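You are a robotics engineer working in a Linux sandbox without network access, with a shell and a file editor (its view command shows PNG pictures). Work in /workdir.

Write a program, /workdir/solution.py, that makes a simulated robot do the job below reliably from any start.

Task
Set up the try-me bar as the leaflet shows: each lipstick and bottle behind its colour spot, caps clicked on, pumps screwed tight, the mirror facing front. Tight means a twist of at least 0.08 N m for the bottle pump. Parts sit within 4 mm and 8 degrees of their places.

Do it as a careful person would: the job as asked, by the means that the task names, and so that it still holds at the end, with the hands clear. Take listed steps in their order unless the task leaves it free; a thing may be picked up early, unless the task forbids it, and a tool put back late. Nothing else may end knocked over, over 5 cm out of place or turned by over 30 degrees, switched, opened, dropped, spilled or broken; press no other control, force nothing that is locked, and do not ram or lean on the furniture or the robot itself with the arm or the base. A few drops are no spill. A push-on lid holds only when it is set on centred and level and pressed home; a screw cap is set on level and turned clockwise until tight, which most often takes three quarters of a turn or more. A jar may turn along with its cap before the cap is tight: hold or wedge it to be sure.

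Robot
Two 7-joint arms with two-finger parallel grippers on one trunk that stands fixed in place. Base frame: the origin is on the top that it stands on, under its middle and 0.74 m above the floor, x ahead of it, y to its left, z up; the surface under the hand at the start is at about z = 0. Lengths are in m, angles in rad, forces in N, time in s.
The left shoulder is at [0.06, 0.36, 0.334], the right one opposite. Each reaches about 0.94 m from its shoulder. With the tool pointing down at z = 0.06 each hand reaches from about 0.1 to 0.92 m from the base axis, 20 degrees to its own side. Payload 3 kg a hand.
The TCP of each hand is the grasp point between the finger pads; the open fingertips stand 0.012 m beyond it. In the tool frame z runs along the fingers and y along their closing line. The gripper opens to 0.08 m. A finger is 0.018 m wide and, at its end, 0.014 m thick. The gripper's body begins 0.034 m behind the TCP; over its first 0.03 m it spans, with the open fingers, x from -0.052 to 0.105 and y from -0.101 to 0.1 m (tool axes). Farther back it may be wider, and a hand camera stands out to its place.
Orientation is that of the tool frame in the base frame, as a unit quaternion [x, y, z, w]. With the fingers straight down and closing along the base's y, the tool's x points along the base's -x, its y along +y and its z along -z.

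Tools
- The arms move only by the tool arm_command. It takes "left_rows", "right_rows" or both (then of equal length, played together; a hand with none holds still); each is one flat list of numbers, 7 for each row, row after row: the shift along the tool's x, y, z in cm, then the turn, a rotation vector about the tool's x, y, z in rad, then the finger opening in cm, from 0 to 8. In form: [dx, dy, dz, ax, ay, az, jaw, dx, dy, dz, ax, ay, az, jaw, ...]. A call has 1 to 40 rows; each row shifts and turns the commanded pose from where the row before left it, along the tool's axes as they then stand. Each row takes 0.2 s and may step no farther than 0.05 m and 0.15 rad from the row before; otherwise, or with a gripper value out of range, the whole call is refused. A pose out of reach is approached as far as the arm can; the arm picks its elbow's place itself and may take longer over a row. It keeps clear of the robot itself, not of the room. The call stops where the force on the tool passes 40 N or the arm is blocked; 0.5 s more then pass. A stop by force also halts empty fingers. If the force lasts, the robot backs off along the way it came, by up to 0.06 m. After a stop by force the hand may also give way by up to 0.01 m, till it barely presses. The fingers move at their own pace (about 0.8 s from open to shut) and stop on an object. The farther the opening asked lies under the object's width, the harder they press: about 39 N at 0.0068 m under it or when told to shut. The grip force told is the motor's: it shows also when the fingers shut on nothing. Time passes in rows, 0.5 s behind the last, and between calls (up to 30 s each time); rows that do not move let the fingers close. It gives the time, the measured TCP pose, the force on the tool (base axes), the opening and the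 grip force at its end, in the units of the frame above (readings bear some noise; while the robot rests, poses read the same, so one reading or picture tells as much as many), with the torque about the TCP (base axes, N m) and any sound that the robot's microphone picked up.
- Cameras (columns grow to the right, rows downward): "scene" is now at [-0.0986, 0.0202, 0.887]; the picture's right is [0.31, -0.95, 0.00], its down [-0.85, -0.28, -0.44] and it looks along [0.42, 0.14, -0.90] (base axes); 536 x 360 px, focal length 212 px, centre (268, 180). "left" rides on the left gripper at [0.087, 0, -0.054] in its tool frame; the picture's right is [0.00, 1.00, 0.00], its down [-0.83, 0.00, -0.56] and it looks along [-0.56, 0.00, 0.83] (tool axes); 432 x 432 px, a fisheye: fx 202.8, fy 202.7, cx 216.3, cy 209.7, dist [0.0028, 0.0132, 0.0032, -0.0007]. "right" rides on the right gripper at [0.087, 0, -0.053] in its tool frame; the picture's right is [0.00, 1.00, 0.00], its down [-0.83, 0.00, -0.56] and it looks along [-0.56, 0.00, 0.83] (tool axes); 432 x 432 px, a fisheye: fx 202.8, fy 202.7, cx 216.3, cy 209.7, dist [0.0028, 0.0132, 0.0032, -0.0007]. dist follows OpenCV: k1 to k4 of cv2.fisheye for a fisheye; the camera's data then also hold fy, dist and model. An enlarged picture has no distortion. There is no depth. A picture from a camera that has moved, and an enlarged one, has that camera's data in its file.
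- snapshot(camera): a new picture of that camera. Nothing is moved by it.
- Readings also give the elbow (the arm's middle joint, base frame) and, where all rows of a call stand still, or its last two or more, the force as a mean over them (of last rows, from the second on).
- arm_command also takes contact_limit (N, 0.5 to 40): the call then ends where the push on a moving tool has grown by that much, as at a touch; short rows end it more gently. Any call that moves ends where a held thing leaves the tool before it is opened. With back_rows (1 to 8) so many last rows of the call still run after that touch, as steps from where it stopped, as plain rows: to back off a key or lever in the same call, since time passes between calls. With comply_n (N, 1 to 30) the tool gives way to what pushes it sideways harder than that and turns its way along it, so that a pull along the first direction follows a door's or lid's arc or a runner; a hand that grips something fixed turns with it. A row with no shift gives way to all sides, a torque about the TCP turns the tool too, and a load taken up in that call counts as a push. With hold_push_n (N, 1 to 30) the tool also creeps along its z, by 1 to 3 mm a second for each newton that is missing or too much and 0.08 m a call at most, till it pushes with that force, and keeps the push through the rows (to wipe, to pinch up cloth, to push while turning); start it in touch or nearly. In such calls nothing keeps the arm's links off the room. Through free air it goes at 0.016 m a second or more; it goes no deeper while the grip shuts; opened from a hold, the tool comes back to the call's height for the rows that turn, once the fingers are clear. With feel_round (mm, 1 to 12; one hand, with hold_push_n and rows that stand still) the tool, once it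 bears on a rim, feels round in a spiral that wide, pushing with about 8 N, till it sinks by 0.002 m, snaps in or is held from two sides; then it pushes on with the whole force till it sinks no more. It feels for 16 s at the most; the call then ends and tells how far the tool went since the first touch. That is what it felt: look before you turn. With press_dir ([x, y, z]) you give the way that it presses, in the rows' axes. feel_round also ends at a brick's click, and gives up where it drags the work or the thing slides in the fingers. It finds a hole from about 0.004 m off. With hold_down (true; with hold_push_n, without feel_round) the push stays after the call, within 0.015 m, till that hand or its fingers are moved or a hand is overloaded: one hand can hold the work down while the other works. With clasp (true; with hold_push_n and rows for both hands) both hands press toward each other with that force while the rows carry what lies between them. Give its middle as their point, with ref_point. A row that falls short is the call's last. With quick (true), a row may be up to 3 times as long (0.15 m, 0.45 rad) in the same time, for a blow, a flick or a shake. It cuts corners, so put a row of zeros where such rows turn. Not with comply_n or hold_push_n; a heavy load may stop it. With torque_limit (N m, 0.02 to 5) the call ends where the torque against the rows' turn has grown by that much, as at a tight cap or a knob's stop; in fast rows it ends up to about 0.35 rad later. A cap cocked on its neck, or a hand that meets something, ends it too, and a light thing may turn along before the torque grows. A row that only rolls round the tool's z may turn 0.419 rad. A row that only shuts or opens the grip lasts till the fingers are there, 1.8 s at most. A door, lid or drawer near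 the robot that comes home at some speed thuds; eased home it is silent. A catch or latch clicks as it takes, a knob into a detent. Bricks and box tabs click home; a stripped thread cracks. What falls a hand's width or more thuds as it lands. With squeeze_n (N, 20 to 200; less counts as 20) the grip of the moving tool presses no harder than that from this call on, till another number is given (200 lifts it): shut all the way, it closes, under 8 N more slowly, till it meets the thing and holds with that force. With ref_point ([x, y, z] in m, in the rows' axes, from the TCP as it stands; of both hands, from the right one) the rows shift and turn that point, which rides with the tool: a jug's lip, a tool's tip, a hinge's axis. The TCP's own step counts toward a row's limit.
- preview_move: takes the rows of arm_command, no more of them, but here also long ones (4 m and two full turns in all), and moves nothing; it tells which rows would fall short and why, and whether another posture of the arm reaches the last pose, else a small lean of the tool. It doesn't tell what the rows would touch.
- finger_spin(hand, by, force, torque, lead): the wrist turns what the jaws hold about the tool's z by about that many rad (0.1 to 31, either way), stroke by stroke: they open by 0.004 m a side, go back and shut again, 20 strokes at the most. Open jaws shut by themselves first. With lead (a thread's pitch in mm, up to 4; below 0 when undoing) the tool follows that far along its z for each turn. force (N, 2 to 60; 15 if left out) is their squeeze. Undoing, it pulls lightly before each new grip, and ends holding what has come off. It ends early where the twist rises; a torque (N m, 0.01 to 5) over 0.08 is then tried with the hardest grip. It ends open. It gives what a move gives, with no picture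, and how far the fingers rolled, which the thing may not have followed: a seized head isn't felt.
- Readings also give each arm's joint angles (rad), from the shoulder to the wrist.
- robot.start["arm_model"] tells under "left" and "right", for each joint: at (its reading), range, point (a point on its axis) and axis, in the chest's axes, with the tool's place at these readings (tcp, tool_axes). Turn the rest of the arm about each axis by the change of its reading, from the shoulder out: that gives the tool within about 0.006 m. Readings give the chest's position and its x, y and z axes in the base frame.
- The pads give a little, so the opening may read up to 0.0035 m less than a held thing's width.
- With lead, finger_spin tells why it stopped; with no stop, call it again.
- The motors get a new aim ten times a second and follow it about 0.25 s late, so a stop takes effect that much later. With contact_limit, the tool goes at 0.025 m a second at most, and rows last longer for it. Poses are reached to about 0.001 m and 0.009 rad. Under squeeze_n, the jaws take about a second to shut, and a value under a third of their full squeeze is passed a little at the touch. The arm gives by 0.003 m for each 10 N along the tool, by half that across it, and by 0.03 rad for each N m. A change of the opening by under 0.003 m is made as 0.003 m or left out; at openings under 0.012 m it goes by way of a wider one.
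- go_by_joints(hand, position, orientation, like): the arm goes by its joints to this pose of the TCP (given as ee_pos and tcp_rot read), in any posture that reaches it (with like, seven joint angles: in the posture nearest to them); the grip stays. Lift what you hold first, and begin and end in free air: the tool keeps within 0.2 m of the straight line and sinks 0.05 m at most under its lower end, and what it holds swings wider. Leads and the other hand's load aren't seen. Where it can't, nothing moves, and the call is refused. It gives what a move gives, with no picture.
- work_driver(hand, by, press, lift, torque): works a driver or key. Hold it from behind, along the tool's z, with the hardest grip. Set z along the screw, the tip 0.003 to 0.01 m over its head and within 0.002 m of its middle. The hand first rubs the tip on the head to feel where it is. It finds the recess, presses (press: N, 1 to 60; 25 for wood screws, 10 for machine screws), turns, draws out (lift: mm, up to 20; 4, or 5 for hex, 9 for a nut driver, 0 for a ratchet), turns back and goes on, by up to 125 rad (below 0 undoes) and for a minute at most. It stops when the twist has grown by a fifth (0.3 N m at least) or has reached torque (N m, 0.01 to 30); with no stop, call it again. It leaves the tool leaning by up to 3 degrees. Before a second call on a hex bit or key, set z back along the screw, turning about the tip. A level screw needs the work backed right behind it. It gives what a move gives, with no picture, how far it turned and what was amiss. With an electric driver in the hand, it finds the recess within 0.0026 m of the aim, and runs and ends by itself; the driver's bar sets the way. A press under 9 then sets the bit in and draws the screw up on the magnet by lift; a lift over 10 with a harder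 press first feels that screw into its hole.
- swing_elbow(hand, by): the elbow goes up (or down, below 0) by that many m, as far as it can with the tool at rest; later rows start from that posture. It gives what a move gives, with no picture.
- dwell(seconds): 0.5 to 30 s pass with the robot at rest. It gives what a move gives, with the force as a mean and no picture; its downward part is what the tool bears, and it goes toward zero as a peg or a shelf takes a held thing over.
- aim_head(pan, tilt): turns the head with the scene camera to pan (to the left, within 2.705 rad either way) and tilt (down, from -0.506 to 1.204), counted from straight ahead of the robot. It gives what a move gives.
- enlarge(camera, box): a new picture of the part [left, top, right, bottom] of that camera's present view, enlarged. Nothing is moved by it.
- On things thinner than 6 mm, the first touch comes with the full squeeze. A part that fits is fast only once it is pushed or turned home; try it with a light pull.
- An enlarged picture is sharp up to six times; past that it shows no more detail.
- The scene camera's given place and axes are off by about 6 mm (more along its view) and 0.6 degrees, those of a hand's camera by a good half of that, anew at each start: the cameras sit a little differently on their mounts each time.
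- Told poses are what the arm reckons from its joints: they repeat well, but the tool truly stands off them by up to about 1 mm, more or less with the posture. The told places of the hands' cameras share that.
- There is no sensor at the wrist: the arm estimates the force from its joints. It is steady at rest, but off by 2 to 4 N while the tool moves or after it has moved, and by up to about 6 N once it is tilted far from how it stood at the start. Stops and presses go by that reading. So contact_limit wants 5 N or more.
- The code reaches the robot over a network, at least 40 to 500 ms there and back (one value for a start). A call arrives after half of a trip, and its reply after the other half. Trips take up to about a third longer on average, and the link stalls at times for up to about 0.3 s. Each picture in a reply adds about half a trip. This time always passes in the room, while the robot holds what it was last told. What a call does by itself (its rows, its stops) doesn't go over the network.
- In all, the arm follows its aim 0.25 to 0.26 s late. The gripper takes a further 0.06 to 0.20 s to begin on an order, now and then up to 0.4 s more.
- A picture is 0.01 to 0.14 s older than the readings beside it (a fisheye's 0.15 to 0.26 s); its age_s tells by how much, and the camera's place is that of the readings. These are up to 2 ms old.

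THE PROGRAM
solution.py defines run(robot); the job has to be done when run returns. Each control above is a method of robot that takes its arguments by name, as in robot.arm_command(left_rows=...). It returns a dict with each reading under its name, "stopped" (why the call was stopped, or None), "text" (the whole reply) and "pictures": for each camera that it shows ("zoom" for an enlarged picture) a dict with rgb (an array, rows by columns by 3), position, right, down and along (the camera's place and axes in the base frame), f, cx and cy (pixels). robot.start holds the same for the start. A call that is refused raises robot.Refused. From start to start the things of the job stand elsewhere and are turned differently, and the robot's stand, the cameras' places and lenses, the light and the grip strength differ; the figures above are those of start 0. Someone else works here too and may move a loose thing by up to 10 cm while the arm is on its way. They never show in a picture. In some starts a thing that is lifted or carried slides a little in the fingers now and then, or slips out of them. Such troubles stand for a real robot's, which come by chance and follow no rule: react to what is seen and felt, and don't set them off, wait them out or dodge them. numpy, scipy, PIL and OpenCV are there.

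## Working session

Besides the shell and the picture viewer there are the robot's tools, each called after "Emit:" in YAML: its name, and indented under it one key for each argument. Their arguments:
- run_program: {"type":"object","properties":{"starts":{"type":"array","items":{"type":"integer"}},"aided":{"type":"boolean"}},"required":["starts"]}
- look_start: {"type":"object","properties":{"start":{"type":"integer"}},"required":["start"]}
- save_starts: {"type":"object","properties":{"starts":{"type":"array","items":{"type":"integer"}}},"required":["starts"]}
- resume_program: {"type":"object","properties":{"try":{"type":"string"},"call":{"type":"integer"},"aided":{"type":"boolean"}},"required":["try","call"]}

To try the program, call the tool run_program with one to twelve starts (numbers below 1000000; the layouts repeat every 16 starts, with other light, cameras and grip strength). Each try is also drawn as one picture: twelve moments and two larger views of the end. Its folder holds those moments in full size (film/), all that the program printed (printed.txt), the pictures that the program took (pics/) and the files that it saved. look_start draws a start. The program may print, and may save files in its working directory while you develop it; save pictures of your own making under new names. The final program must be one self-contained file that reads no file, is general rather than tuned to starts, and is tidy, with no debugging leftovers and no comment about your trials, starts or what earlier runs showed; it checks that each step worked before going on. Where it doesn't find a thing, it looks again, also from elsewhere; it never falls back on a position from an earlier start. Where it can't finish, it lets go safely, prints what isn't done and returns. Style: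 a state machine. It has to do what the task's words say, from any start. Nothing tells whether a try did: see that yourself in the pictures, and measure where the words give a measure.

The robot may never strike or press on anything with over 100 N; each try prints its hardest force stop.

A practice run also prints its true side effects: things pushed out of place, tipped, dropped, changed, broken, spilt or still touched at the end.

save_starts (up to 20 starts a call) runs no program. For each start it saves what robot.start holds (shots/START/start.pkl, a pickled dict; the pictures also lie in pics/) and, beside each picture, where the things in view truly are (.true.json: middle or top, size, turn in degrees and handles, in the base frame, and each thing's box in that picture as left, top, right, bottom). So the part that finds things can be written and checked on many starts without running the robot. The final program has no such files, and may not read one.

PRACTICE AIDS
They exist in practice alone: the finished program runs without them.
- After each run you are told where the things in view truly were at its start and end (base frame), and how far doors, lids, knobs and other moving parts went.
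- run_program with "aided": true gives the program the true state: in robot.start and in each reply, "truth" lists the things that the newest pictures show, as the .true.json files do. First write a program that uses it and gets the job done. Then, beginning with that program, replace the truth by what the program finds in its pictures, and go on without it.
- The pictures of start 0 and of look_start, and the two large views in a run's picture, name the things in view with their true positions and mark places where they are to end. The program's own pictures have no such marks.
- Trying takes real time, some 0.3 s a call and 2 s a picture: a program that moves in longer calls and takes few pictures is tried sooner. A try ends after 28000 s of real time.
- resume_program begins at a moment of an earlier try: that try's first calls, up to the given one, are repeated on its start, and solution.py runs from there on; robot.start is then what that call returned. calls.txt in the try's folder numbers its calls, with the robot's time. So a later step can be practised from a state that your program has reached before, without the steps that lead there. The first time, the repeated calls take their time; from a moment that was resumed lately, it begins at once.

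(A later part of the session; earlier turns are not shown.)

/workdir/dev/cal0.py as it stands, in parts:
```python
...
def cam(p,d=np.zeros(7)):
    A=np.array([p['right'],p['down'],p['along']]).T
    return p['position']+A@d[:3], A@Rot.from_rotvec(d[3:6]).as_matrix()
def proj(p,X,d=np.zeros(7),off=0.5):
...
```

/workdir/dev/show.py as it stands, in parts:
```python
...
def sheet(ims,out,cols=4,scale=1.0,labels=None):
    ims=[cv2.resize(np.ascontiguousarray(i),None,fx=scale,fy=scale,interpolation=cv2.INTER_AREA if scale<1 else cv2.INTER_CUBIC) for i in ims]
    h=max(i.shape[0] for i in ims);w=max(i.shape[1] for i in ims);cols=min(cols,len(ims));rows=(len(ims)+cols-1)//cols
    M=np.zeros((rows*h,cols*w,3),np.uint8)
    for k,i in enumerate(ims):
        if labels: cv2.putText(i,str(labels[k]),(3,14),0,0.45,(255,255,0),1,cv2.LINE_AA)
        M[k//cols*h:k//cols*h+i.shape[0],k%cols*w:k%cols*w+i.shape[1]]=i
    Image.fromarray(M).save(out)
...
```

View /workdir/v/a.png

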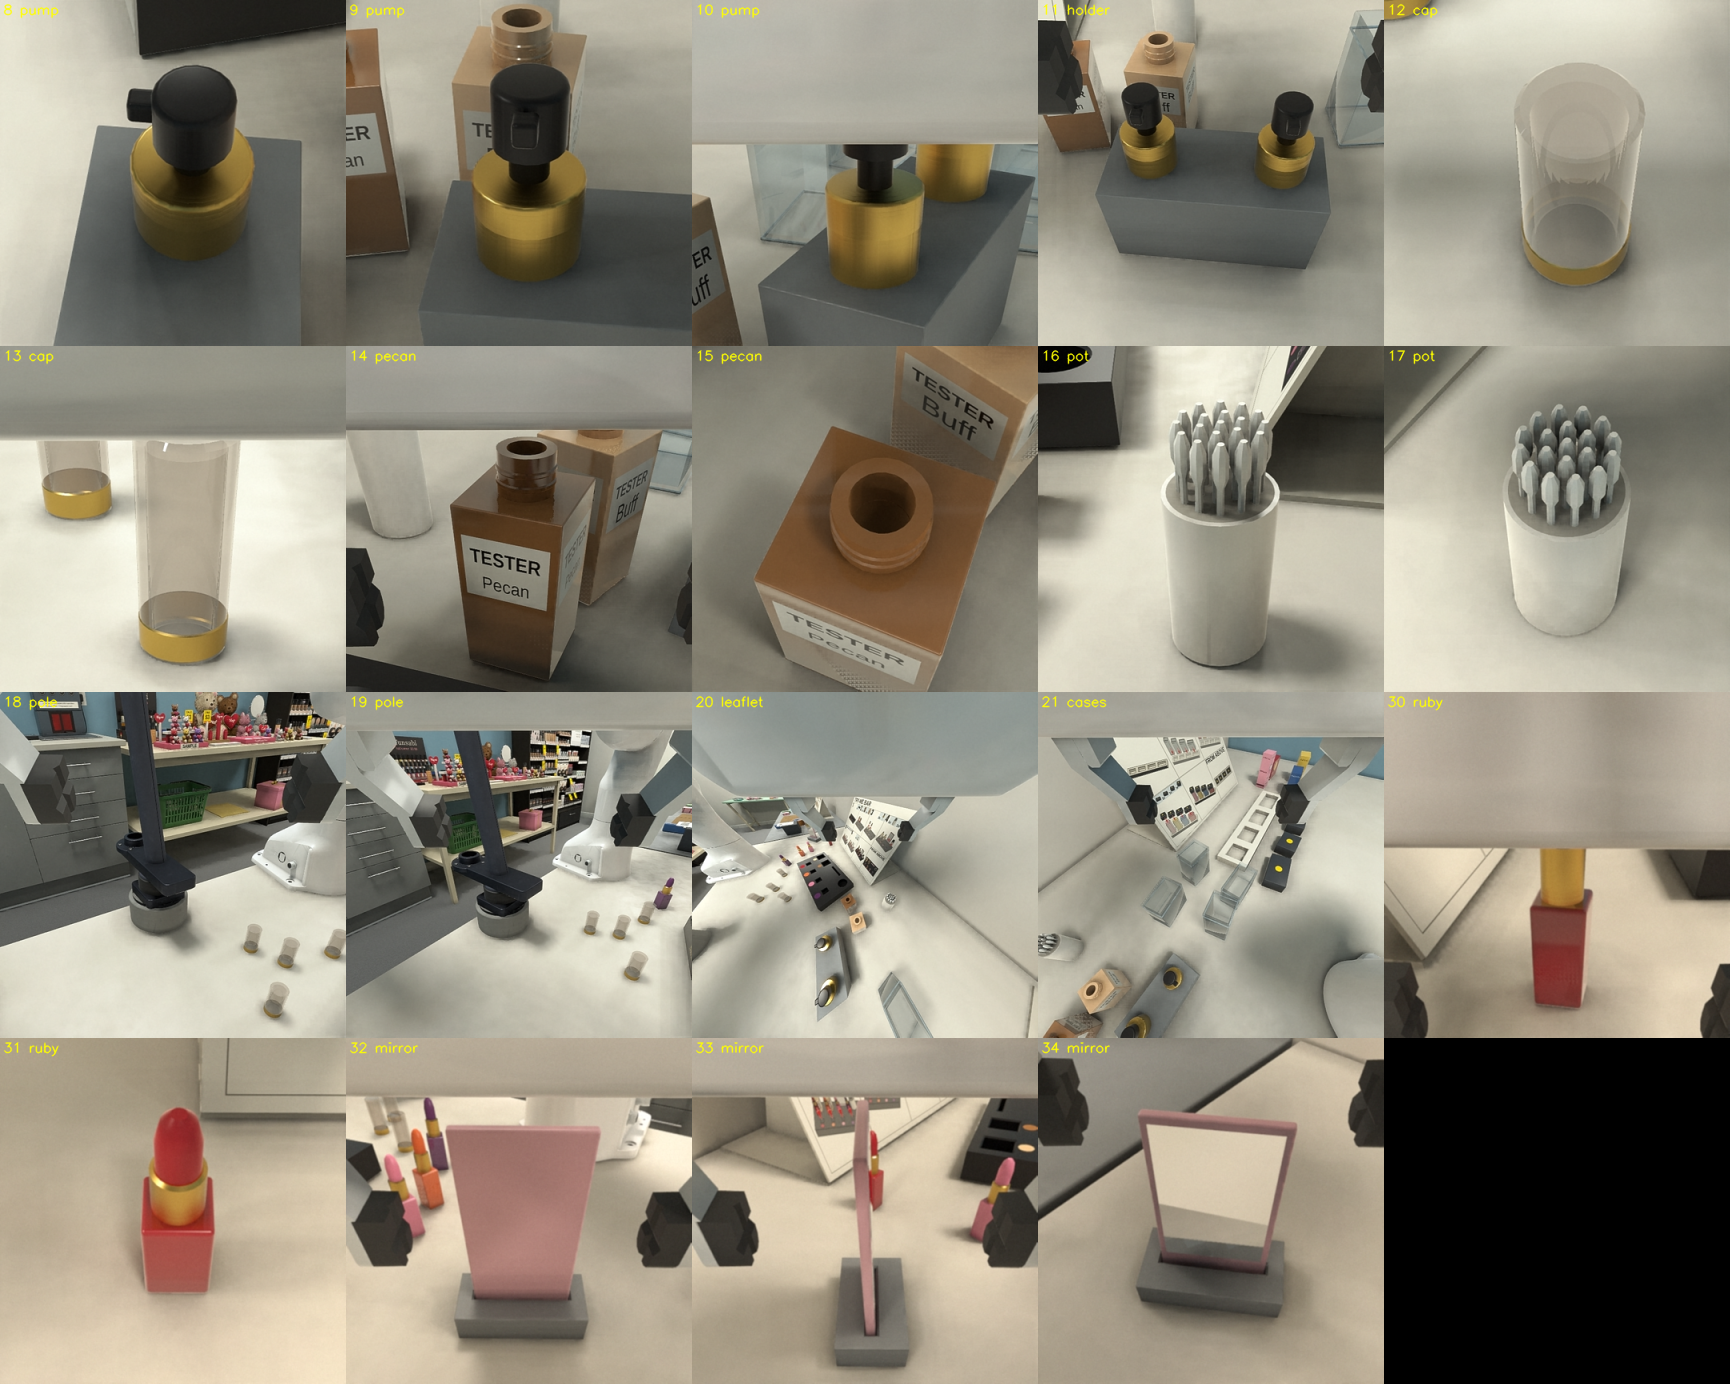

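```bash
cd /workdir; mkdir -p src; cat > src/p1_geom.py <<'E'
"""Sets up the try-me bar: bottles, pumps, swab pot and mirror, lipsticks, caps.

Lengths are in metres, angles in radians, poses are 4x4 matrices in the base frame.
"""
import itertools

import cv2
import numpy as np
from scipy.optimize import least_squares, linear_sum_assignment
from scipy.spatial.transform import Rotation

MM = 1e-3
DEG = np.pi / 180


# ---------------------------------------------------------------- poses

def pose(position=(0, 0, 0), turn=(0, 0, 0)):
    """The pose with this position and this rotation vector."""
    T = np.eye(4)
    T[:3, :3] = Rotation.from_rotvec(np.array(turn, float)).as_matrix()
    T[:3, 3] = position
    return T


def upright(x=0.0, y=0.0, z=0.0, yaw=0.0):
    return pose((x, y, z), (0, 0, yaw))


def raised(T, by):
    return upright(z=by) @ T


def inverse(T):
    return np.linalg.inv(T)


def apply(T, points):
    return np.asarray(points) @ T[:3, :3].T + T[:3, 3]


def turn_of(T):
    return Rotation.from_matrix(T[:3, :3]).as_rotvec()


def yaw_of(T):
    return np.arctan2(T[1, 0], T[0, 0])


def lean_of(T):
    return np.arccos(np.clip(T[2, 2], -1, 1))


def norm(v):
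    return np.linalg.norm(v, axis=-1)


def unit(v):
    return v / np.maximum(norm(v), 1e-12)[..., None]


def wrapped(angle, period=2 * np.pi):
    return (angle + period / 2) % period - period / 2


def gap(A, B):
    """The level distance between two poses."""
    return norm(A[:2, 3] - B[:2, 3])


# ---------------------------------------------------------------- shapes

def line(a, b, step):
    """Points and tangents along a straight edge."""
    a, b = np.array(a, float), np.array(b, float)
    n = int(np.clip(norm(b - a) / step, 2, 24))
    share = (np.arange(n)[:, None] + 1) / (n + 1)
    return a + share * (b - a), np.tile(unit(b - a), (n, 1))


def circle(x, y, z, radius, step):
    """Points and tangents along a level circle."""
    a = np.linspace(0, 2 * np.pi, max(12, int(2 * np.pi * radius / step)), endpoint=False)
    return (np.c_[x + radius * np.cos(a), y + radius * np.sin(a), z + 0 * a],
            np.c_[-np.sin(a), np.cos(a), 0 * a])


class Block:
    """A box with level faces; its sizes are given in mm."""

    def __init__(self, width, depth, low, high, x=0, y=0):
        self.middle = np.array([x, y, (low + high) / 2]) * MM
        self.half = np.array([width, depth, high - low]) * MM / 2

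    def distance(self, points):
        q = np.abs(points - self.middle) - self.half
        return norm(np.maximum(q, 0)) + np.minimum(q.max(-1), 0)

    def edges(self, eye, step):
        signs = [np.array(s) for s in itertools.product((-1, 1), repeat=3)]
        return [line(self.middle + a * self.half, self.middle + b * self.half, step)
                for a, b in itertools.combinations(signs, 2)
                if (a != b).sum() == 1 and (self.half[2] > 0 or a[2] == b[2] == 1)]


class Round(Block):
    """An upright cylinder; its sizes are given in mm."""

    def __init__(self, diameter, low, high, x=0, y=0):
        super().__init__(diameter, diameter, low, high, x, y)

    def distance(self, points):
        p = points - self.middle
        q = np.stack([norm(p[..., :2]), np.abs(p[..., 2])], -1) - self.half[1:]
        return norm(np.maximum(q, 0)) + np.minimum(q.max(-1), 0)

    def edges(self, eye, step):
        (x, y, z), (radius, _, half) = self.middle, self.half
        edges = [circle(x, y, level, radius, step) for level in {z - half, z + half}]
        away = np.hypot(eye[0] - x, eye[1] - y)
        if half > 0 and away > 1.2 * radius:
            for side in (-1, 1):
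                a = np.arctan2(eye[1] - y, eye[0] - x) + side * np.arccos(radius / away)
                u, v = x + radius * np.cos(a), y + radius * np.sin(a)
                edges.append(line((u, v, z - half), (u, v, z + half), step))
        return edges


class Shape:
    """Solids with sharp edges, flat marks on them, and soft solids that only take up room.

    The origin is in the middle of the foot; period is the turn after which it looks the same.
    """

    def __init__(self, solids, marks=(), soft=(), period=0.0, step=1.5 * MM):
        self.drawn = [*solids, *marks]
        self.solids = [*solids, *soft]
        self.period, self.step = period, step
        self.low = np.min([s.middle - s.half for s in self.solids], 0)
        self.high = np.max([s.middle + s.half for s in self.solids], 0)
        self.corners = np.array(list(itertools.product(*zip(self.low, self.high))))

    def distance(self, points):
        return np.min([s.distance(points) for s in self.solids], 0)

    def hides(self, eye, points):
        """Which of the points the shape hides from the eye (all in its own frame)."""
        way = eye - points
        with np.errstate(divide="ignore", invalid="ignore"):
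            a, b = (self.low - points) / way, (self.high - points) / way
        enter, leave = np.minimum(a, b).max(1).clip(0, 1), np.maximum(a, b).min(1).clip(0, 1)
        hidden = leave > enter
        share = enter[hidden, None] + (leave - enter)[hidden, None] * np.linspace(0, 1, 40) ** 1.5
        rays = points[hidden, None] + share[..., None] * way[hidden, None]
        hidden[hidden] = (self.distance(rays) < -0.05 * MM).any(1)
        return hidden

    def edges(self, eye):
        """Points and tangents of the edges that show from the eye."""
        pieces = [piece for s in self.drawn for piece in s.edges(eye, self.step)]
        points, tangents = (np.concatenate(part) for part in zip(*pieces))
        shown = ~self.hides(eye, points)
        return points[shown], tangents[shown]
E
cat > src/p2_view.py <<'E'


# ---------------------------------------------------------------- pictures

def sample(image, pixels):
    """The image's values at these (column, row) places, interpolated."""
    flat = np.float32(pixels).reshape(-1, 2)
    grid = np.pad(flat, ((0, -len(flat) % 512), (0, 0))).reshape(-1, 512, 2)
    values = cv2.remap(image, grid, None, cv2.INTER_LINEAR, borderMode=cv2.BORDER_REPLICATE)
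    return values.reshape(grid.size // 2, -1)[:len(flat)].reshape(pixels.shape[:-1] + image.shape[2:])


class View:
    """An enlarged picture with its camera; mend corrects the camera's told pose."""

    def __init__(self, picture, mend):
        told = np.eye(4)
        axes = np.array([picture["right"], picture["down"], picture["along"]]).T
        told[:3, :3] = Rotation.from_matrix(axes).as_matrix()
        told[:3, 3] = picture["position"]
        self.told, self.camera = told, told @ mend
        self.f = picture["f"]
        self.centre = np.array([picture["cx"], picture["cy"]]) - 0.5
        self.rgb = cv2.GaussianBlur(np.float32(picture["rgb"]), (0, 0), 0.8)
        self.tone = np.log(self.rgb + 25)
        self.size = np.array(self.rgb.shape[1::-1])
        self.screens = []

    @property
    def eye(self):
        return self.camera[:3, 3]

    def project(self, points):
        q = (points - self.eye) @ self.camera[:3, :3]
        return q[..., :2] / np.maximum(q[..., 2:], 1e-4) * self.f + self.centre

    def on_level(self, pixels, z):
        """Where the rays through these pixels meet the level z."""
        flat = (pixels - self.centre) / self.f
        rays = np.concatenate([flat, np.ones_like(flat[..., :1])], -1) @ self.camera[:3, :3].T
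        return self.eye + rays * (z - self.eye[2]) / np.minimum(rays[..., 2:], -1e-4)

    def shows(self, points, margin=3):
        pixels = self.project(points)
        return ((pixels > margin) & (pixels < self.size - 1 - margin)).all(-1)

    def pixel(self, point):
        """The size of a pixel at this point."""
        return max((point - self.eye) @ self.camera[:3, 2], 0.01) / self.f

    def outline(self, shape, T):
        """The shape's visible edge points (own frame), their pixels and their normals there."""
        points, tangents = shape.edges(apply(inverse(T), self.eye))
        shown = self.shows(apply(T, points))
        for other, at in self.screens:
            shown &= ~other.hides(apply(inverse(at), self.eye), apply(inverse(at) @ T, points))
        points, tangents = points[shown], tangents[shown]
        pixels = self.project(apply(T, points))
        along = self.project(apply(T, points + 0.1 * MM * tangents)) - pixels
        long = norm(along) * self.pixel(T[:3, 3]) > 0.02 * MM
        return points[long], pixels[long], unit(along[long])[:, ::-1] * (1, -1)

    def edges_near(self, pixels, normals, reach):
        """For each pixel, the offset along its normal to the likeliest edge, and that edge's strength."""
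        offsets = np.arange(-reach - 1.5, reach + 1.6, 0.5)
        across = pixels[:, None] + offsets[:, None] * normals[:, None]
        aside = normals[:, None, ::-1] * (1, -1)
        profile = np.mean([sample(self.tone, across + k * aside) for k in (-2, -1, 0, 1, 2)], 0)
        slope, offsets = norm(profile[:, 2:] - profile[:, :-2]), offsets[2:-2]
        before, here, after = slope[:, :-2], slope[:, 1:-1], slope[:, 2:]
        peaks = here * ((here >= before) & (here >= after))
        best = (np.sqrt(peaks) * np.exp(-(offsets / reach) ** 2)).argmax(1)
        before, here, after, strength = (a[np.arange(len(best)), best] for a in (before, here, after, peaks))
        finer = 0.25 * (after - before) / np.maximum(2 * here - before - after, 1e-6)
        return offsets[best] + finer.clip(-0.25, 0.25), strength


FAINT_EDGE = 0.012
ON_TABLE = (1, 1, 0, 0, 0, 1)


def fit_edges(views, shape, T, free=ON_TABLE, reaches=(2, 1.2, 0.8, 0.6), axes=None):
    """Moves the shape till its edges lie on the pictures' edges.

    free marks the shifts and turns that may change, in the frame axes (the shape's own if left
    out); reaches are the search widths in mm. Returns the pose and the share of the outline seen.
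    """
    free, seen = np.flatnonzero(free), 0.0
    nudges = np.diag([0.1 * MM] * 3 + [0.003] * 3)[free]

    def moved(by):
        frame = T if axes is None else axes
        return frame @ pose(by[:3], by[3:]) @ inverse(frame) @ T

    for reach in reaches:
        rows = []
        for view in views:
            points, pixels, normals = view.outline(shape, T)
            if len(points) < 10:
                continue
            width = max(reach * MM / view.pixel(apply(T, points.mean(0))), 2.0)
            offsets, strength = view.edges_near(pixels, normals, width)
            slopes = [((view.project(apply(moved(n), points)) - pixels) * normals).sum(1) for n in nudges]
            rows.append(np.column_stack([strength, offsets / width, *(s / width for s in slopes)]))
        if not rows:
            return T, 0.0
        rows = np.concatenate(rows)
        strength, offsets, slopes = rows[:, 0], rows[:, 1], rows[:, 2:]
        trust = strength ** 2 / (strength ** 2 + (2 * FAINT_EDGE) ** 2)
        step = np.zeros(len(free))
        for spread in (0.7, 0.5, 0.3, 0.3):
            weights = trust / (1 + ((offsets - slopes @ step) / spread) ** 2) ** 2
            step = np.linalg.solve(slopes.T * weights @ slopes + 1e-3 * np.eye(len(free)),
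                                   slopes.T * weights @ offsets)
        T = moved(step @ nudges)
        seen = np.mean((strength > FAINT_EDGE) & (np.abs(offsets - slopes @ step) < 0.5))
    return T, seen


def search_edges(views, shape, guesses, shifts, blur):
    """Of all guessed poses, each moved by all shifts, the one whose outline meets the most edges."""
    scores = np.zeros((len(guesses), len(shifts)))
    for view in views:
        sigma = max(blur / view.pixel(guesses[0][:3, 3]), 0.7)
        soft = cv2.GaussianBlur(view.tone, (0, 0), sigma)
        gx, gy = (cv2.Sobel(soft, cv2.CV_32F, *d) * (np.hypot(sigma, 1.2) / 10) for d in ((1, 0), (0, 1)))
        power = (gx * gx + gy * gy).sum(-1) + (3 * FAINT_EDGE) ** 2
        grain = np.float32(np.dstack([(gx * gx - gy * gy).sum(-1), 2 * (gx * gy).sum(-1)]) / power[..., None] ** 0.85)
        for k, T in enumerate(guesses):
            points, _, normals = view.outline(shape, T)
            if len(points) >= 10:
                nx, ny = normals.T
                met = sample(grain, view.project(apply(T, points) + shifts[:, None]))
                scores[k] += (met * np.c_[nx * nx - ny * ny, 2 * nx * ny]).sum(-1).clip(0).mean(1)
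    guess, shift = np.unravel_index(scores.argmax(), scores.shape)
    return pose(shifts[shift]) @ guesses[guess]


def spread_over(u, v, reach, step):
    """A grid of shifts along the directions u and v."""
    ticks = np.arange(-round(reach / step), round(reach / step) + 1) * step
    return (ticks[:, None, None] * np.asarray(u) + ticks[None, :, None] * np.asarray(v)).reshape(-1, 3)


def fit_standing(views, shape, T, reach, any_turn=False):
    """Finds a standing thing within reach of the pose T. Returns its pose and the share seen."""
    step = max(reach / 10, 0.8 * MM)
    turns = np.arange(0, shape.period, 6 * DEG) if any_turn and shape.period else [0.0]
    T = search_edges(views, shape, [T @ upright(yaw=a) for a in turns],
                     spread_over((1, 0, 0), (0, 1, 0), reach, step), step / 2)
    return fit_edges(views, shape, T, (1, 1, 0, 0, 0, shape.period > 0))
E
cat > dev/util.py <<'E'
import pickle,sys,glob,numpy as np,cv2
sys.path.insert(0,'/workdir/dev'); from show import sheet
np.set_printoptions(precision=2,suppress=True,linewidth=160)
for _f in sorted(glob.glob('/workdir/src/p*.py')): exec(compile(open(_f).read(),_f,'exec'))
def draw(v,items,s=1):
    im=cv2.resize(np.uint8(v.rgb.clip(0,255)),None,fx=s,fy=s,interpolation=cv2.INTER_CUBIC)
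    for sh,T in items:
        for u in v.outline(sh,T)[1]: cv2.circle(im,tuple(np.int32(((u+.5)*s-.5)*16)),10,(0,255,0),-1,cv2.LINE_AA,4)
    return im[::-1,::-1] if v.size[0]==432 else im
E
cat > dev/dims.py <<'E'
from util import *
L=pickle.load(open('runs/008_start6/log.pkl','rb'))
SP=[Round(22,32,32,x,-56) for x in (-99,-33,33,99)]+[Round(20,32,32,x,8) for x in (-112,-46)]
SPOTS=Shape([],SP,[Block(290,144,0,32)],period=2*np.pi,step=3*MM)
mend={}
for h in ('right','left'):
    V=[View(e['pic'],np.eye(4)) for e in L if e['tag']=='bar' and e['hand']==h]; obs=[]
    P=np.array([s.middle for s in SP])
    for v in V:
        T,q=fit_standing([v],SPOTS,upright(.382,.073,0,-78*DEG),0.012)
        T,q=fit_edges([v],SPOTS,T,[1]*6,(3,2,1.2,.8,.6)); obs.append(v.project(apply(T,P))); print(round(q,2),end=' ')
    for fz in (1,0):
        def res(x):
            o=[]
            for v,u in zip(V,obs):
                v.camera=v.told@pose(x[:3],x[3:6]); X=apply(upright(x[6],x[7],x[9]*fz,x[8]),P); o.append((v.project(X)-u)*v.pixel(X.mean(0))/MM)
            return np.ravel(o)
        r=least_squares(res,[0]*6+[.382,.073,-78*DEG,0],x_scale=.001); print(h,r.x*1000,np.std(r.fun))
    mend[h]=pose(r.x[:3],r.x[3:6])
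def dims(tag,mk,d0,T,free=ON_TABLE):
    V=[View(e['pic'],mend[e['hand']]) for e in L if e['tag']==tag]; d=np.array(d0,float)
    T,q=fit_standing(V,mk(d),T,0.003)
    for reach in (2.5,2,1.5,1,1,.7,.5,.5):
        T,q=fit_edges(V,mk(d),T,free,(reach,))
        A=[];b=[]
        for v in V:
            pts,px,n=v.outline(mk(d),T); o,s=v.edges_near(px,n,max(2,reach*MM/v.pixel(apply(T,pts.mean(0))))); J=[]
            eye=apply(inverse(T),v.eye)
            for k in range(len(d)):
                d2=d.copy(); d2[k]+=1e-4; s2=mk(d2); p2=np.concatenate([p[0] for so in s2.drawn for p in so.edges(eye,s2.step)])
                p2=p2[norm(pts[:,None]-p2[None]).argmin(1)]; j=((v.project(apply(T,p2))-px)*n).sum(1)/1e-4; j[norm(p2-pts)>1e-6]=0; J.append(j)
            w=(s>0.02)/(1+(o*v.pixel(T[:3,3])/MM/reach*2)**2); A.append(np.array(J).T*w[:,None]); b.append(o*w)
        A=np.concatenate(A);b=np.concatenate(b); d+=np.linalg.solve(A.T@A+5*np.eye(len(d)),A.T@b)
    print(tag,d,T[:3,3]*1000,yaw_of(T)/DEG,lean_of(T)/DEG,q)
    return [draw(v,[(mk(d),T)]) for v in V]
ims=[]
ims+=dims('pump',lambda d:Shape([Round(d[0],d[1],d[2]),Round(d[3],d[4],d[5])],soft=[Round(9,76,83)]),[25.9,56.01,76.02,17.1,83.1,95.9],upright(.357,-.185))[:2]
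ims+=dims('cap',lambda d:Shape([Round(d[0],d[1],d[2])],[Round(d[3],d[4],d[4])]),[21.1,0.01,5.03,20.6,41.9],upright(.238,.028))
ims+=dims('pecan',lambda d:Shape([Block(d[0],d[0],0,d[1]),Round(d[2],d[1],d[3])],[Round(d[4],d[3],d[3])],period=np.pi/2),[35.9,62.1,18.6,73.1,12.1],upright(.437,-.122,0,-82*DEG))
ims+=dims('pot',lambda d:Shape([Round(d[0],0,d[1])],[Round(d[2],d[1],d[1])],[Round(28,56,78)]),[36.1,56.1,33.1],upright(.556,-.183))
ims+=dims('ruby',lambda d:Shape([Block(d[0],d[0],0,d[1]),Round(d[2],d[1],d[3])],soft=[Round(12.5,52,68)],period=np.pi/2),[20.1,36.1,15.6,52.1],upright(.482,.341,0,-90*DEG))
ims+=dims('mirror',lambda d:Shape([Block(d[0],d[1],20,d[2])],period=np.pi),[70.1,6.1,125.1],upright(.3903,.4833,.004,-57*DEG)@pose(turn=(-3*DEG,0,0)),(1,1,0,1,0,1))[1:]
sheet(ims,'v/a.png',4,1)
E
python3 dev/dims.py
```

```text
0.81 0.83 0.85 0.83 0.87 0.8 0.81 0.79 right [    3.23     0.69    -0.62    -1.8     -1.29     7.22   381.65    72.97 -1360.86    -0.32] 0.25407842369632355
right [    3.25     0.68    -0.8     -2.18    -1.36     7.23   381.67    72.97 -1360.84     0.  ] 0.25744211333814826
1.0 0.95 0.98 0.98 0.78 0.8 0.73 0.85 left [    1.98    -0.57    -0.76    10.08    -2.43    -3.52   382.01    72.55 -1362.33    -0.13] 0.2573596111691248
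left [    1.98    -0.58    -0.83     9.89    -2.43    -3.53   382.02    72.54 -1362.34     0.  ] 0.25788011760940266
pump [25.01 56.01 75.7  16.89 83.31 95.95] [ 357.36 -185.48    0.  ] 0.17393309457741116 8.537736462515939e-07 0.5257731958762887
cap [20.92  0.05  6.22 20.13 40.9 ] [238.46  28.13   0.  ] 0.041947380520521924 8.537736462515939e-07 0.5502183406113537
pecan [35.78 61.74 17.86 73.17 11.69] [ 436.82 -122.04    0.  ] -82.11756184420285 8.537736462515939e-07 0.875717017208413
pot [36.27 57.5  33.07] [ 556.5  -183.36    0.  ] -0.21042238802524302 8.537736462515939e-07 0.7300275482093664
ruby [19.05 36.7  14.79 51.62] [482.02 340.64   0.  ] -90.37839076167911 8.537736462515939e-07 0.7741935483870968
mirror [ 68.87   6.34 124.93] [390.71 482.43   4.02] -57.41697651499168 3.076771582824168 0.616504854368932
```

View /workdir/v/a.png

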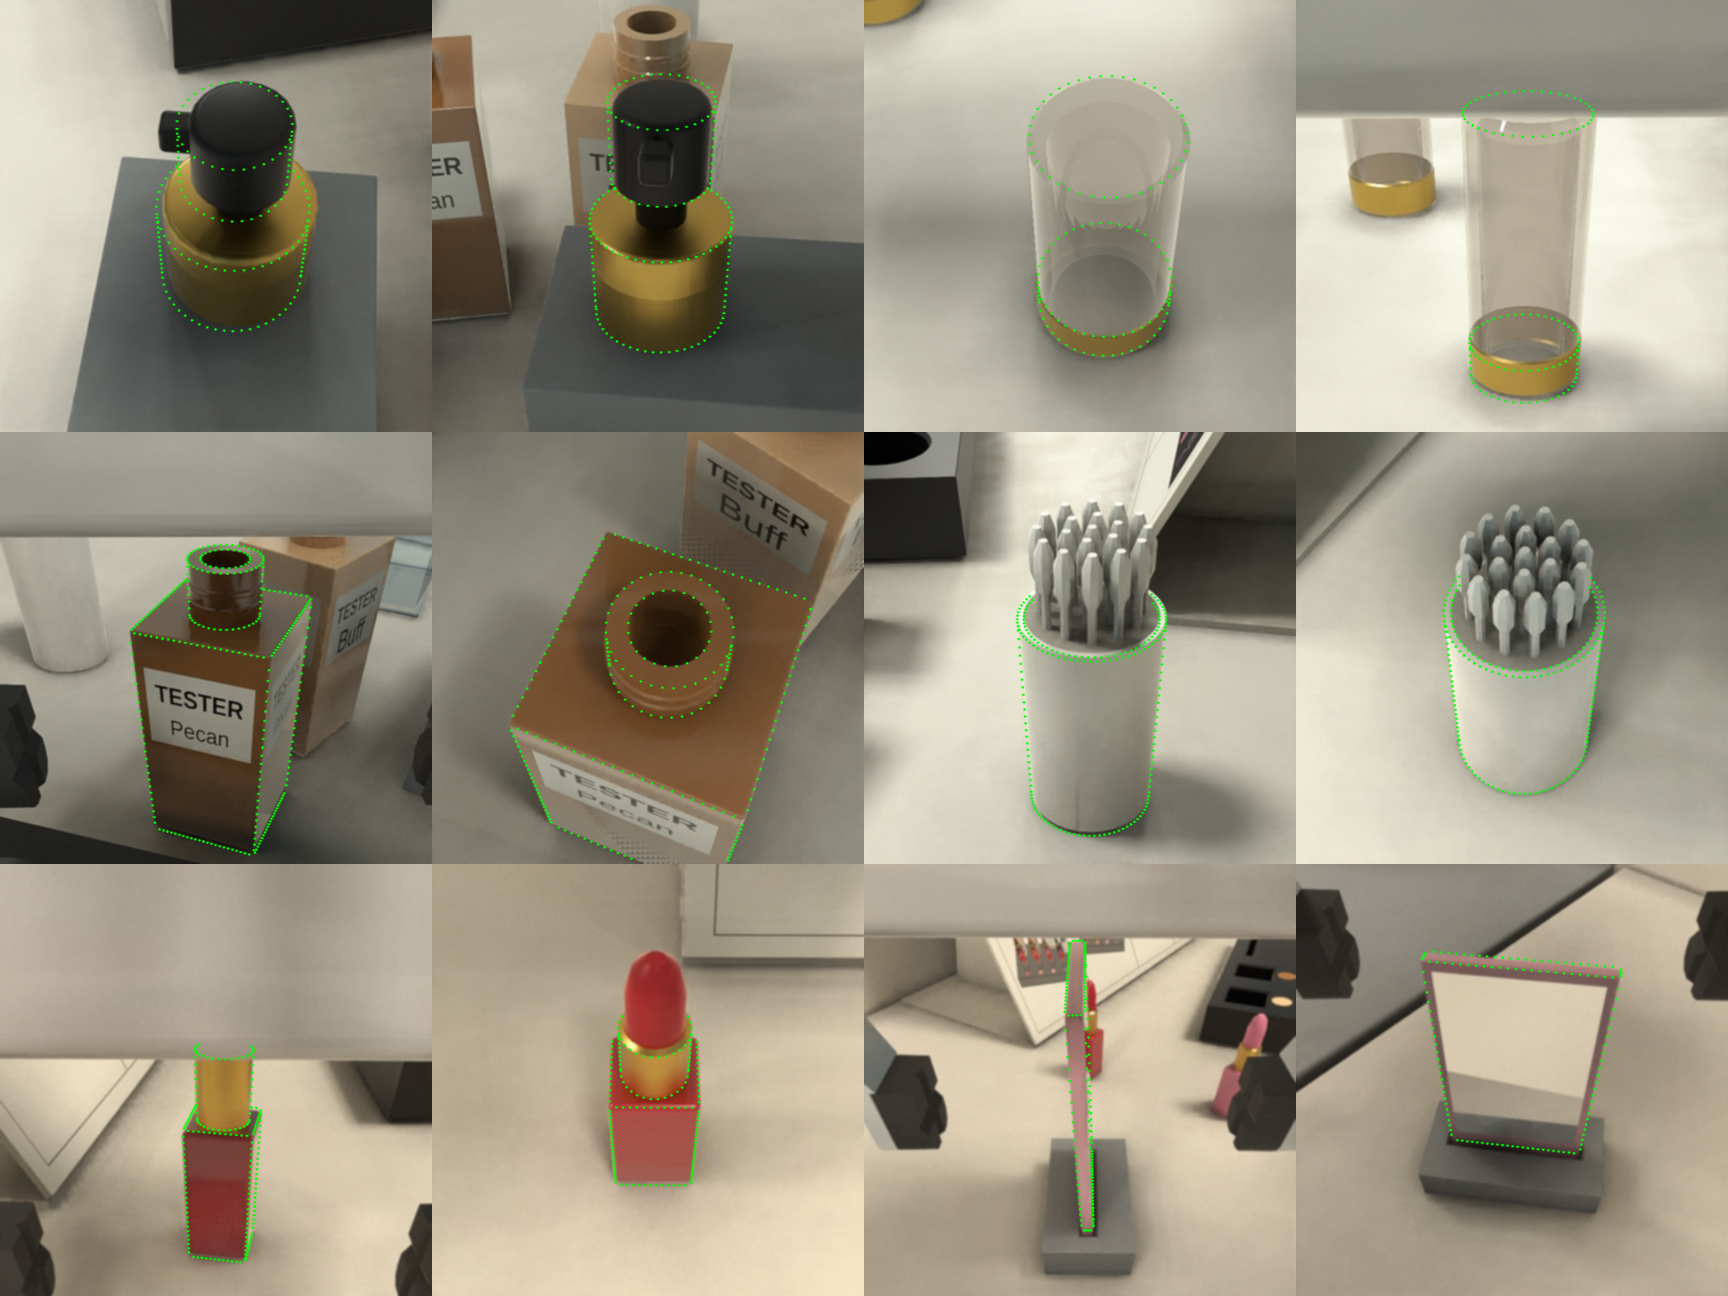

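```bash
cd /workdir; cat >> dev/dims.py <<'E'
L0=L
for i in (8,9):
    L=[L0[i]]; dims('pump',lambda d:Shape([Round(d[0],56,d[1]),Round(d[2],d[3],d[4])],soft=[Round(9,76,83)]),[25.1,74.5,15.6,83.1,95.6],upright(.357,-.185))
for i in (12,13):
    L=[L0[i]]; dims('cap',lambda d:Shape([Round(d[0],d[1],d[2])],[Round(d[3],d[4],d[4])]),[20.8,1.01,7.03,20.1,41.5],upright(.238,.028))
L=[L0[31]]; dims('ruby',lambda d:Shape([Block(d[0],d[0],0,d[1]),Round(d[2],d[1],d[3])],soft=[Round(12.5,52,68)],period=np.pi/2),[20.1,38.1,15.6,52.1],upright(.482,.341,0,-90*DEG))
E
python3 dev/dims.py | tail -5
cat > src/p3_arm.py <<'E'


# ---------------------------------------------------------------- the robot

DOWN = pose(turn=(0, np.pi, 0))
CAMERA_MOUNT = pose((0.087, 0, -0.0535), (0, -0.595, 0)) @ upright(yaw=np.pi / 2)
WIDE_OPEN = 0.08
ROW_LIMIT = 40


class Setback(Exception):
    """A step did not go as planned; the job takes stock and tries again."""


def hand_shape(opening):
    """The gripper with its camera and the wrist, in the tool's frame."""
    half = opening / MM / 2
    fingers = [Block(width, outer - inner, low, high, y=side * (half + (outer + inner) / 2))
               for side in (-1, 1)
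               for width, inner, outer, low, high in ((18, 0, 15, -7, 12), (20, 6, 21, -15, -7), (21, 9, 27, -34, -15))]
    return Shape([*fingers, Block(46, 206, -55, -34), Block(64, 206, -110, -55), Block(28, 34, -91, -50, x=-42),
                  Block(40, 32, -90, -60, x=93), Block(18, 32, -60, -52, x=91), Block(50, 14, -105, -72, x=55),
                  Block(50, 180, -165, -110), Round(112, -290, -110)])


def steps_between(A, B, stride):
    """The poses along the straight way from A to B."""
    turn = turn_of(inverse(A) @ B)
    n = int(max(norm(B[:3, 3] - A[:3, 3]) / stride, norm(turn) / min(0.14, 5 * stride))) + 1
    return [pose((B[:3, 3] - A[:3, 3]) * k / n) @ A @ pose(turn=turn * k / n) for k in range(1, n + 1)]


class Rig:
    """The robot with its newest readings and its scene camera."""

    def __init__(self, robot):
        self.robot, self.readings = robot, robot.start
        self.scene = robot.start["pictures"].get("scene") or robot.snapshot(camera="scene")["pictures"]["scene"]
        self.mend = np.eye(4)
        self.arms = [Arm(self, "left"), Arm(self, "right")]

    def act(self, control, **arguments):
        self.readings = getattr(self.robot, control)(**arguments)
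        return self.readings

    def enlarge(self, camera, pixels, size, mend):
        low = np.clip(pixels.min(0), 0, np.array(size) - 24)
        high = np.clip(pixels.max(0), low + 24, size)
        reply = self.robot.enlarge(camera=camera, box=[float(v) for v in (*low, *high)])
        return View(reply["pictures"]["zoom"], mend)

    def look(self, points):
        """A picture of these points from the scene camera."""
        whole = View(self.scene, self.mend)
        return self.enlarge("scene", whole.project(points), whole.size, self.mend)


class Arm:
    """One arm with its gripper and camera; aim is the pose that it was last told."""

    def __init__(self, rig, side):
        self.rig, self.side = rig, side
        self.sign = 1 if side == "left" else -1
        self.shoulder = np.array([0.06, 0.36 * self.sign, 0.334])
        self.lens = rig.robot.start["pictures"].get(side) or rig.robot.snapshot(camera=side)["pictures"][side]
        self.mend = np.eye(4)
        self.aim, self.jaw = self.tool, WIDE_OPEN

    def reading(self, name):
        return np.array(self.rig.readings[f"{self.side}_{name}"])

    @property
    def tool(self):
        return pose(self.reading("ee_pos"), Rotation.from_quat(self.reading("tcp_rot")).as_rotvec())

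    @property
    def opening(self):
        return float(self.reading("opening"))

    def rows(self, poses):
        rows = []
        for A, B in zip([self.aim, *poses], poses):
            step = inverse(A) @ B
            rows += [*step[:3, 3] * 100, *turn_of(step), self.jaw * 100]
        return {f"{self.side}_rows": [float(v) for v in rows]}

    def reaches(self, path):
        return "every row is in reach" in self.rig.robot.preview_move(**self.rows(path))["text"]

    def play(self, poses, **options):
        """Plays one row for each pose. Returns the reply; the aim follows where the arm stopped short."""
        reply = self.rig.act("arm_command", **self.rows(poses), **options)
        miss = inverse(poses[-1]) @ self.tool
        short = norm(miss[:3, 3]) > 2.5 * MM or norm(turn_of(miss)) > 0.025
        self.aim = self.tool if short or reply["stopped"] or "hold_push_n" in options else poses[-1]
        return reply

    def move(self, *path, stride=0.035):
        """Moves through free air along straight lines."""
        poses = [T for A, B in zip([self.aim, *path], path) for T in steps_between(A, B, stride)] + [path[-1]]
        for first in range(0, len(poses), ROW_LIMIT):
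            stretch = poses[first:first + ROW_LIMIT]
            stopped = self.play(stretch)["stopped"]
            miss = inverse(stretch[-1]) @ self.tool
            if stopped or norm(miss[:3, 3]) > 6 * MM or norm(turn_of(miss)) > 0.05:
                raise Setback(f"the {self.side} arm did not get there ({stopped or 'out of reach'})")

    def settle(self, goal, point=(0, 0, 0), within=0.35 * MM):
        """Nudges the tool till its point is level with where the goal pose puts it."""
        for _ in range(4):
            miss = (apply(goal, point) - apply(self.tool, point)) * (1, 1, 0)
            if norm(miss) < within:
                break
            self.play([pose(0.8 * miss) @ self.aim])

    def feel_down(self, depth, force):
        """Goes straight down by depth or till the push has grown by force. Returns the reply."""
        return self.play(steps_between(self.aim, raised(self.aim, -depth), max(2 * MM, depth / 35)),
                         contact_limit=force)

    def grip(self, opening, **options):
        self.jaw = min(opening, WIDE_OPEN)
        return self.play([self.aim] * 2, **options)

    def look(self, points):
        """A picture of these points from the hand's camera, which knows what the hand hides."""
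        q = apply(inverse(self.tool @ CAMERA_MOUNT @ self.mend), points)
        angle = np.arctan2(norm(q[:, :2]), q[:, 2])
        bent = angle * np.polyval([*self.lens["dist"][::-1], 1], angle ** 2)
        pixels = unit(q[:, :2]) * bent[:, None] * self.lens["f"] + (self.lens["cx"], self.lens["cy"])
        view = self.rig.enlarge(self.side, pixels, self.lens["rgb"].shape[1::-1], self.mend)
        view.screens.append((Shape(hand_shape(self.opening).solids[:7]), self.tool))
        return view
E
cat > dev/dbg.py <<'E'

# ---- development logging
import pickle as _pk, time as _time
LOG=[]
_act=Rig.act
def _extra(r): return [l for l in r['text'].split('\n') if not l.startswith(('t:','left','right','chest','head'))]
def _act2(self,control,**a):
    r=_act(self,control,**a)
    h=a.get('hand') or ('left' if 'left_rows' in a else 'right')
    o={k:v for k,v in a.items() if 'rows' not in k and k!='hand'}
    if o or r['stopped'] or _extra(r):
        print(f"    #{getattr(self.robot,'_n','')} t={r['t']} {h[0]} {o} p={np.round(np.array(r[h+'_ee_pos'])*1000,1)} F={r[h+'_force']} T={r[h+'_wrist_torque']} o={r[h+'_opening']*1000:.1f}/{r[h+'_gripper_force']}",r['stopped'] or '',_extra(r) or '')
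    return r
Rig.act=_act2
_enl=Rig.enlarge
TAG=['']
def _enl2(self,camera,pixels,size,mend):
    v=_enl(self,camera,pixels,size,mend)
    e=dict(tag=TAG[0],hand=camera,pic=v._pic,mend=mend,t=self.readings['t'])
    for a in self.arms:
        if a.side==camera: e.update(tool=a.tool,opening=a.opening)
    v._id=len(LOG); LOG.append(e); return v
Rig.enlarge=_enl2
_vi=View.__init__
def _vi2(self,p,m): _vi(self,p,m); self._pic=p
View.__init__=_vi2
_run=run
def run(robot):
    np.set_printoptions(precision=2,suppress=True,linewidth=200)
    try: _run(robot)
    finally: _pk.dump(LOG,open('log.pkl','wb'))
E
sed -i "s/#{getattr(self.robot,'_n','')} //" dev/dbg.py
cat > dev/exp1.py <<'E'

SP=[Round(22,32,32,x,-56) for x in (-99,-33,33,99)]+[Round(20,32,32,x,8) for x in (-112,-46)]
SPOTS=Shape([],SP,[Block(290,144,0,32)],period=2*np.pi,step=3*MM)
BOTTLE=Shape([Block(36,36,0,62),Round(18,62,73)],[Round(12,73,73)],period=np.pi/2)
def run(robot):
    rig=Rig(robot); L,R=rig.arms
    R.mend=pose(np.array([3.25,.68,-.8])*MM,np.array([-2.18,-1.36,7.23])*MM); L.mend=pose(np.array([1.98,-.58,-.83])*MM,np.array([9.89,-2.43,-3.53])*MM)
    bar=upright(.38185,.0728,0,-1.3616)
    place=lambda x,y,z: bar@upright(x*MM,y*MM,z*MM)
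    def at(T,z): T=T.copy(); T[2,3]=z; return T
    def cube(T,r): return T[:3,3]+r*np.array(list(itertools.product((-1,1),repeat=3)))
    def carry(a,name,src,dst,h,yaw,yaw2,w,depth,drop=True):
        TAG[0]=name; print(name)
        G=src@upright(z=h*MM,yaw=yaw*DEG)@DOWN; P=dst@upright(z=h*MM,yaw=yaw2*DEG)@DOWN
        a.jaw=(w+16)*MM
        a.move(at(a.aim,.25),at(G,.25),raised(G,.02)); a.settle(G); a.feel_down(.02,8); a.grip(0,squeeze_n=200)
        a.move(at(a.aim,.25),at(P,.25),raised(P,.004)); a.settle(P); a.look(cube(dst,.03))
        a.feel_down(depth*MM,8); print('  foot z',a.tool[2,3]/MM-h,'lateral',(a.tool-P)[:2,3]/MM)
        if drop: rel(a,w)
    def rel(a,w):
        z=a.tool[2,3]; a.grip((w+12)*MM); print('  released dz',(a.tool[2,3]-z)/MM); a.move(raised(a.aim,.06)); print('  aim err',(a.tool-a.aim)[:3,3]/MM); a.look(cube(raised(a.aim,-.06),.035))
    L.move(upright(.35,.62,.35,.6)@DOWN)
    carry(R,'pecan',upright(.4368,-.122,0,-82*DEG),place(-46,40,32),55,90+90,90,36,36)
    carry(R,'buff',upright(.438,-.183,0,-11*DEG),place(-112,40,32),55,0,90,36,36)
    for (x,y),bx in (((.3572,-.1852),-112),((.350,-.2485),-46)):
        carry(R,'pump',upright(x,y,.056),place(bx,40,140),14.5,0,180,25,75,False)
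        R.look(cube(R.tool,.03))
        print(R.play([R.aim]*4,hold_push_n=5)['stopped'])
        for k in range(2):
            r=rig.act('finger_spin',hand='right',by=12,force=20,torque=0.12,lead=3); R.aim=R.tool; print(yaw_of(R.tool@DOWN),r['right_joint angles'])
            R.look(cube(R.tool,.03))
        rel(R,26)
        R.move(at(R.aim,.25),upright(.4,0,.25,.8)@DOWN)
    carry(R,'pot',upright(.5565,-.1834),place(112,40,32),49,0,90,36,36)
    R.move(at(R.aim,.25),upright(.35,-.62,.35,-.6)@DOWN)
    carry(L,'mirror',upright(.3907,.4824,.004,-57.4*DEG)@pose(turn=(-3*DEG,0,0)),place(36,52,32),105,0,0,6,36)
    carry(L,'ruby',upright(.482,.3406,0,-90.4*DEG),place(-99,-28,32),39.5,90,90,20,30)
    carry(L,'cap',upright(.2385,.0281),place(-99,-28,90),32,0,90,20,45,False)
    L.look(cube(L.tool,.035))
    for f in (8,14,20,28): L.play([L.aim]*5,hold_push_n=f)
    L.look(cube(L.tool,.035)); rel(L,20)
    L.move(at(L.aim,.25),upright(.35,.62,.35,.6)@DOWN)
    rig.look(apply(bar,SPOTS.corners*1.3))
    for t in robot.snapshot(camera='scene')['truth']: print(t)
E
cat src/p[123]_*.py dev/exp1.py dev/dbg.py > solution.py
```

```text
pump [25.29 75.47 15.77 83.18 95.21] [ 358.57 -184.39    0.  ] -0.06161157053898359 8.537736462515939e-07 0.954248366013072
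pump [25.06 75.41 15.37 82.75 95.3 ] [ 357.5 -185.5    0. ] 0.02021669907990636 8.537736462515939e-07 0.9423076923076923
cap [20.67  0.95  7.49 20.53 40.92] [238.38  27.36   0.  ] -0.013143874181676483 8.537736462515939e-07 0.8859649122807017
cap [21.29  0.37  7.15 22.03 42.5 ] [238.41  29.15   0.  ] -0.02292421255935472 8.537736462515939e-07 0.7024793388429752
ruby [18.96 36.62 15.23 51.15] [482.84 340.6    0.  ] -89.88758388547043 8.537736462515939e-07 0.9205298013245033
```

Emit:
run_program:
  starts: [6]
  aided: true

```text
start 6: the program crashed; ended at 354 s after 134 calls; force stops 0; side effects: none; picture: runs/009_start6/film.png
truly, at the start (base frame, m): try-me bar middle [0.382, 0.073, 0.016], turned -78.0 degrees; ruby tester lipstick middle [0.482, 0.341, 0.035], turned -90.0 degrees; coral tester lipstick middle [0.302, 0.306, 0.035], turned -103.0 degrees; petal tester lipstick middle [0.355, 0.327, 0.035], turned -107.0 degrees; plum tester lipstick middle [0.229, 0.253, 0.035], turned -43.0 degrees; buff tester bottle middle [0.438, -0.183, 0.037], turned -11.0 degrees; pecan tester bottle middle [0.437, -0.122, 0.037], turned -82.0 degrees; tester mirror middle [0.393, 0.485, 0.067], turned -57.0 degrees; swab pot middle [0.556, -0.183, 0.039], turned 88.0 degrees; lipstick cap middle [0.193, 0.102, 0.021], turned 28.0 degrees; lipstick cap middle [0.216, 0.177, 0.021], turned 35.0 degrees; lipstick cap middle [0.238, 0.028, 0.021], turned 73.0 degrees; lipstick cap middle [0.146, 0.08, 0.021], turned -89.0 degrees; bottle pump middle [0.357, -0.185, 0.052], turned -96.0 degrees; bottle pump middle [0.35, -0.248, 0.052], turned -96.0 degrees; try-me bar leaflet middle [0.642, 0.122, 0.133], turned -90.0 degrees
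truly, at the end (base frame, m): try-me bar middle [0.382, 0.073, 0.016], turned -78.0 degrees; ruby tester lipstick middle [0.334, 0.164, 0.051], turned -78.0 degrees; coral tester lipstick middle [0.302, 0.306, 0.035], turned -103.0 degrees; petal tester lipstick middle [0.355, 0.327, 0.035], turned -107.0 degrees; plum tester lipstick middle [0.229, 0.253, 0.035], turned -43.0 degrees; buff tester bottle middle [0.398, 0.191, 0.047], turned 14.0 degrees; pecan tester bottle middle [0.412, 0.127, 0.047], turned -166.0 degrees; tester mirror middle [0.442, 0.05, 0.073], turned -78.0 degrees; swab pot middle [0.444, -0.029, 0.051], turned 100.0 degrees; lipstick cap middle [0.193, 0.102, 0.021], turned 28.0 degrees; lipstick cap middle [0.216, 0.177, 0.021], turned 35.0 degrees; lipstick cap middle [0.275, 0.073, 0.021], turned 74.0 degrees; lipstick cap middle [0.146, 0.08, 0.021], turned -89.0 degrees; bottle pump middle [0.398, 0.191, 0.068], turned 7.0 degrees; bottle pump middle [0.412, 0.127, 0.068], turned 7.0 degrees; try-me bar leaflet middle [0.642, 0.122, 0.133], turned -90.0 degrees
ch as was asked; the commanded pose now lies on the row's line, as far along as the tool got ["stopped in row 13 (left hand): the force on the tool changed by as much as was asked; the commanded pose now lies on the row's line, as far along as the tool got"]
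  foot z 15.0 lateral [-0.3   0.17]
  released dz 0.0
  aim err [-0.1  0.4 -0.4]
cap
    t=331.8 l {'contact_limit': 8} p=[238.5  28.1  32.9] F=[1.5, 0.4, 0.1] T=[-0.03, 0.13, 0.0] o=36.1/0.1  
    t=333.2 l {'squeeze_n': 200} p=[238.4  28.1  32.9] F=[1.6, 0.4, 0.1] T=[-0.04, 0.14, -0.02] o=0.0/33.8  
    t=344.3 l {'contact_limit': 8} p=[333.7 163.4  98.8] F=[1.1, 1.1, 0.2] T=[-0.19, 0.04, -0.1] o=0.0/33.3 stopped in row 16 (left hand): the force on the tool changed by as much as was asked; the commanded pose now lies on the row's line, as far along as the tool got ["stopped in row 16 (left hand): the force on the tool changed by as much as was asked; the commanded pose now lies on the row's line, as far along as the tool got"]
  foot z 66.8 lateral [-0.2  -0.43]
    t=346.1 l {'hold_push_n': 8} p=[333.6 163.4  98.7] F=[-0.2, 0.8, 5.1] T=[-0.12, -0.05, -0.1] o=0.0/33.4  
    t=347.7 l {'hold_push_n': 14} p=[334.5 162.8  98.9] F=[-1.8, 2.7, 12.5] T=[-0.16, 0.01, -0.1] o=0.0/33.7  
    t=349.3 l {'hold_push_n': 20} p=[335.5 162.6  98.9] F=[-2.7, 3.6, 20.3] T=[-0.22, 0.02, -0.11] o=0.0/33.7  
    t=350.9 l {'hold_push_n': 28} p=[335.2 161.5  98.8] F=[-3.5, 3.5, 26.7] T=[-0.13, 0.05, -0.11] o=0.0/32.8  
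  released dz -0.10000000000000286
Traceback (most recent call last):
  File "solution.py", line 521, in run
    try: _run(robot)
         ~~~~^^^^^^^
  File "solution.py", line 488, in run
    L.look(cube(L.tool,.035)); rel(L,20)
                               ~~~^^^^^^
  File "solution.py", line 468, in rel
    z=a.tool[2,3]; a.grip((w+12)*MM); print('  released dz',(a.tool[2,3]-z)/MM); a.move(raised(a.aim,.06)); print('  aim err',(a.tool-a.aim)[:3,3]/MM); a.look(cube(raised(a.aim,-.06),.035))
                                                                                 ~~~~~~^^^^^^^^^^^^^^^^^^^
  File "solution.py", line 420, in move
    raise Setback(f"the {self.side} arm did not get there ({stopped or 'out of reach'})")
<run_path>.Setback: the left arm did not get there (out of reach)
```

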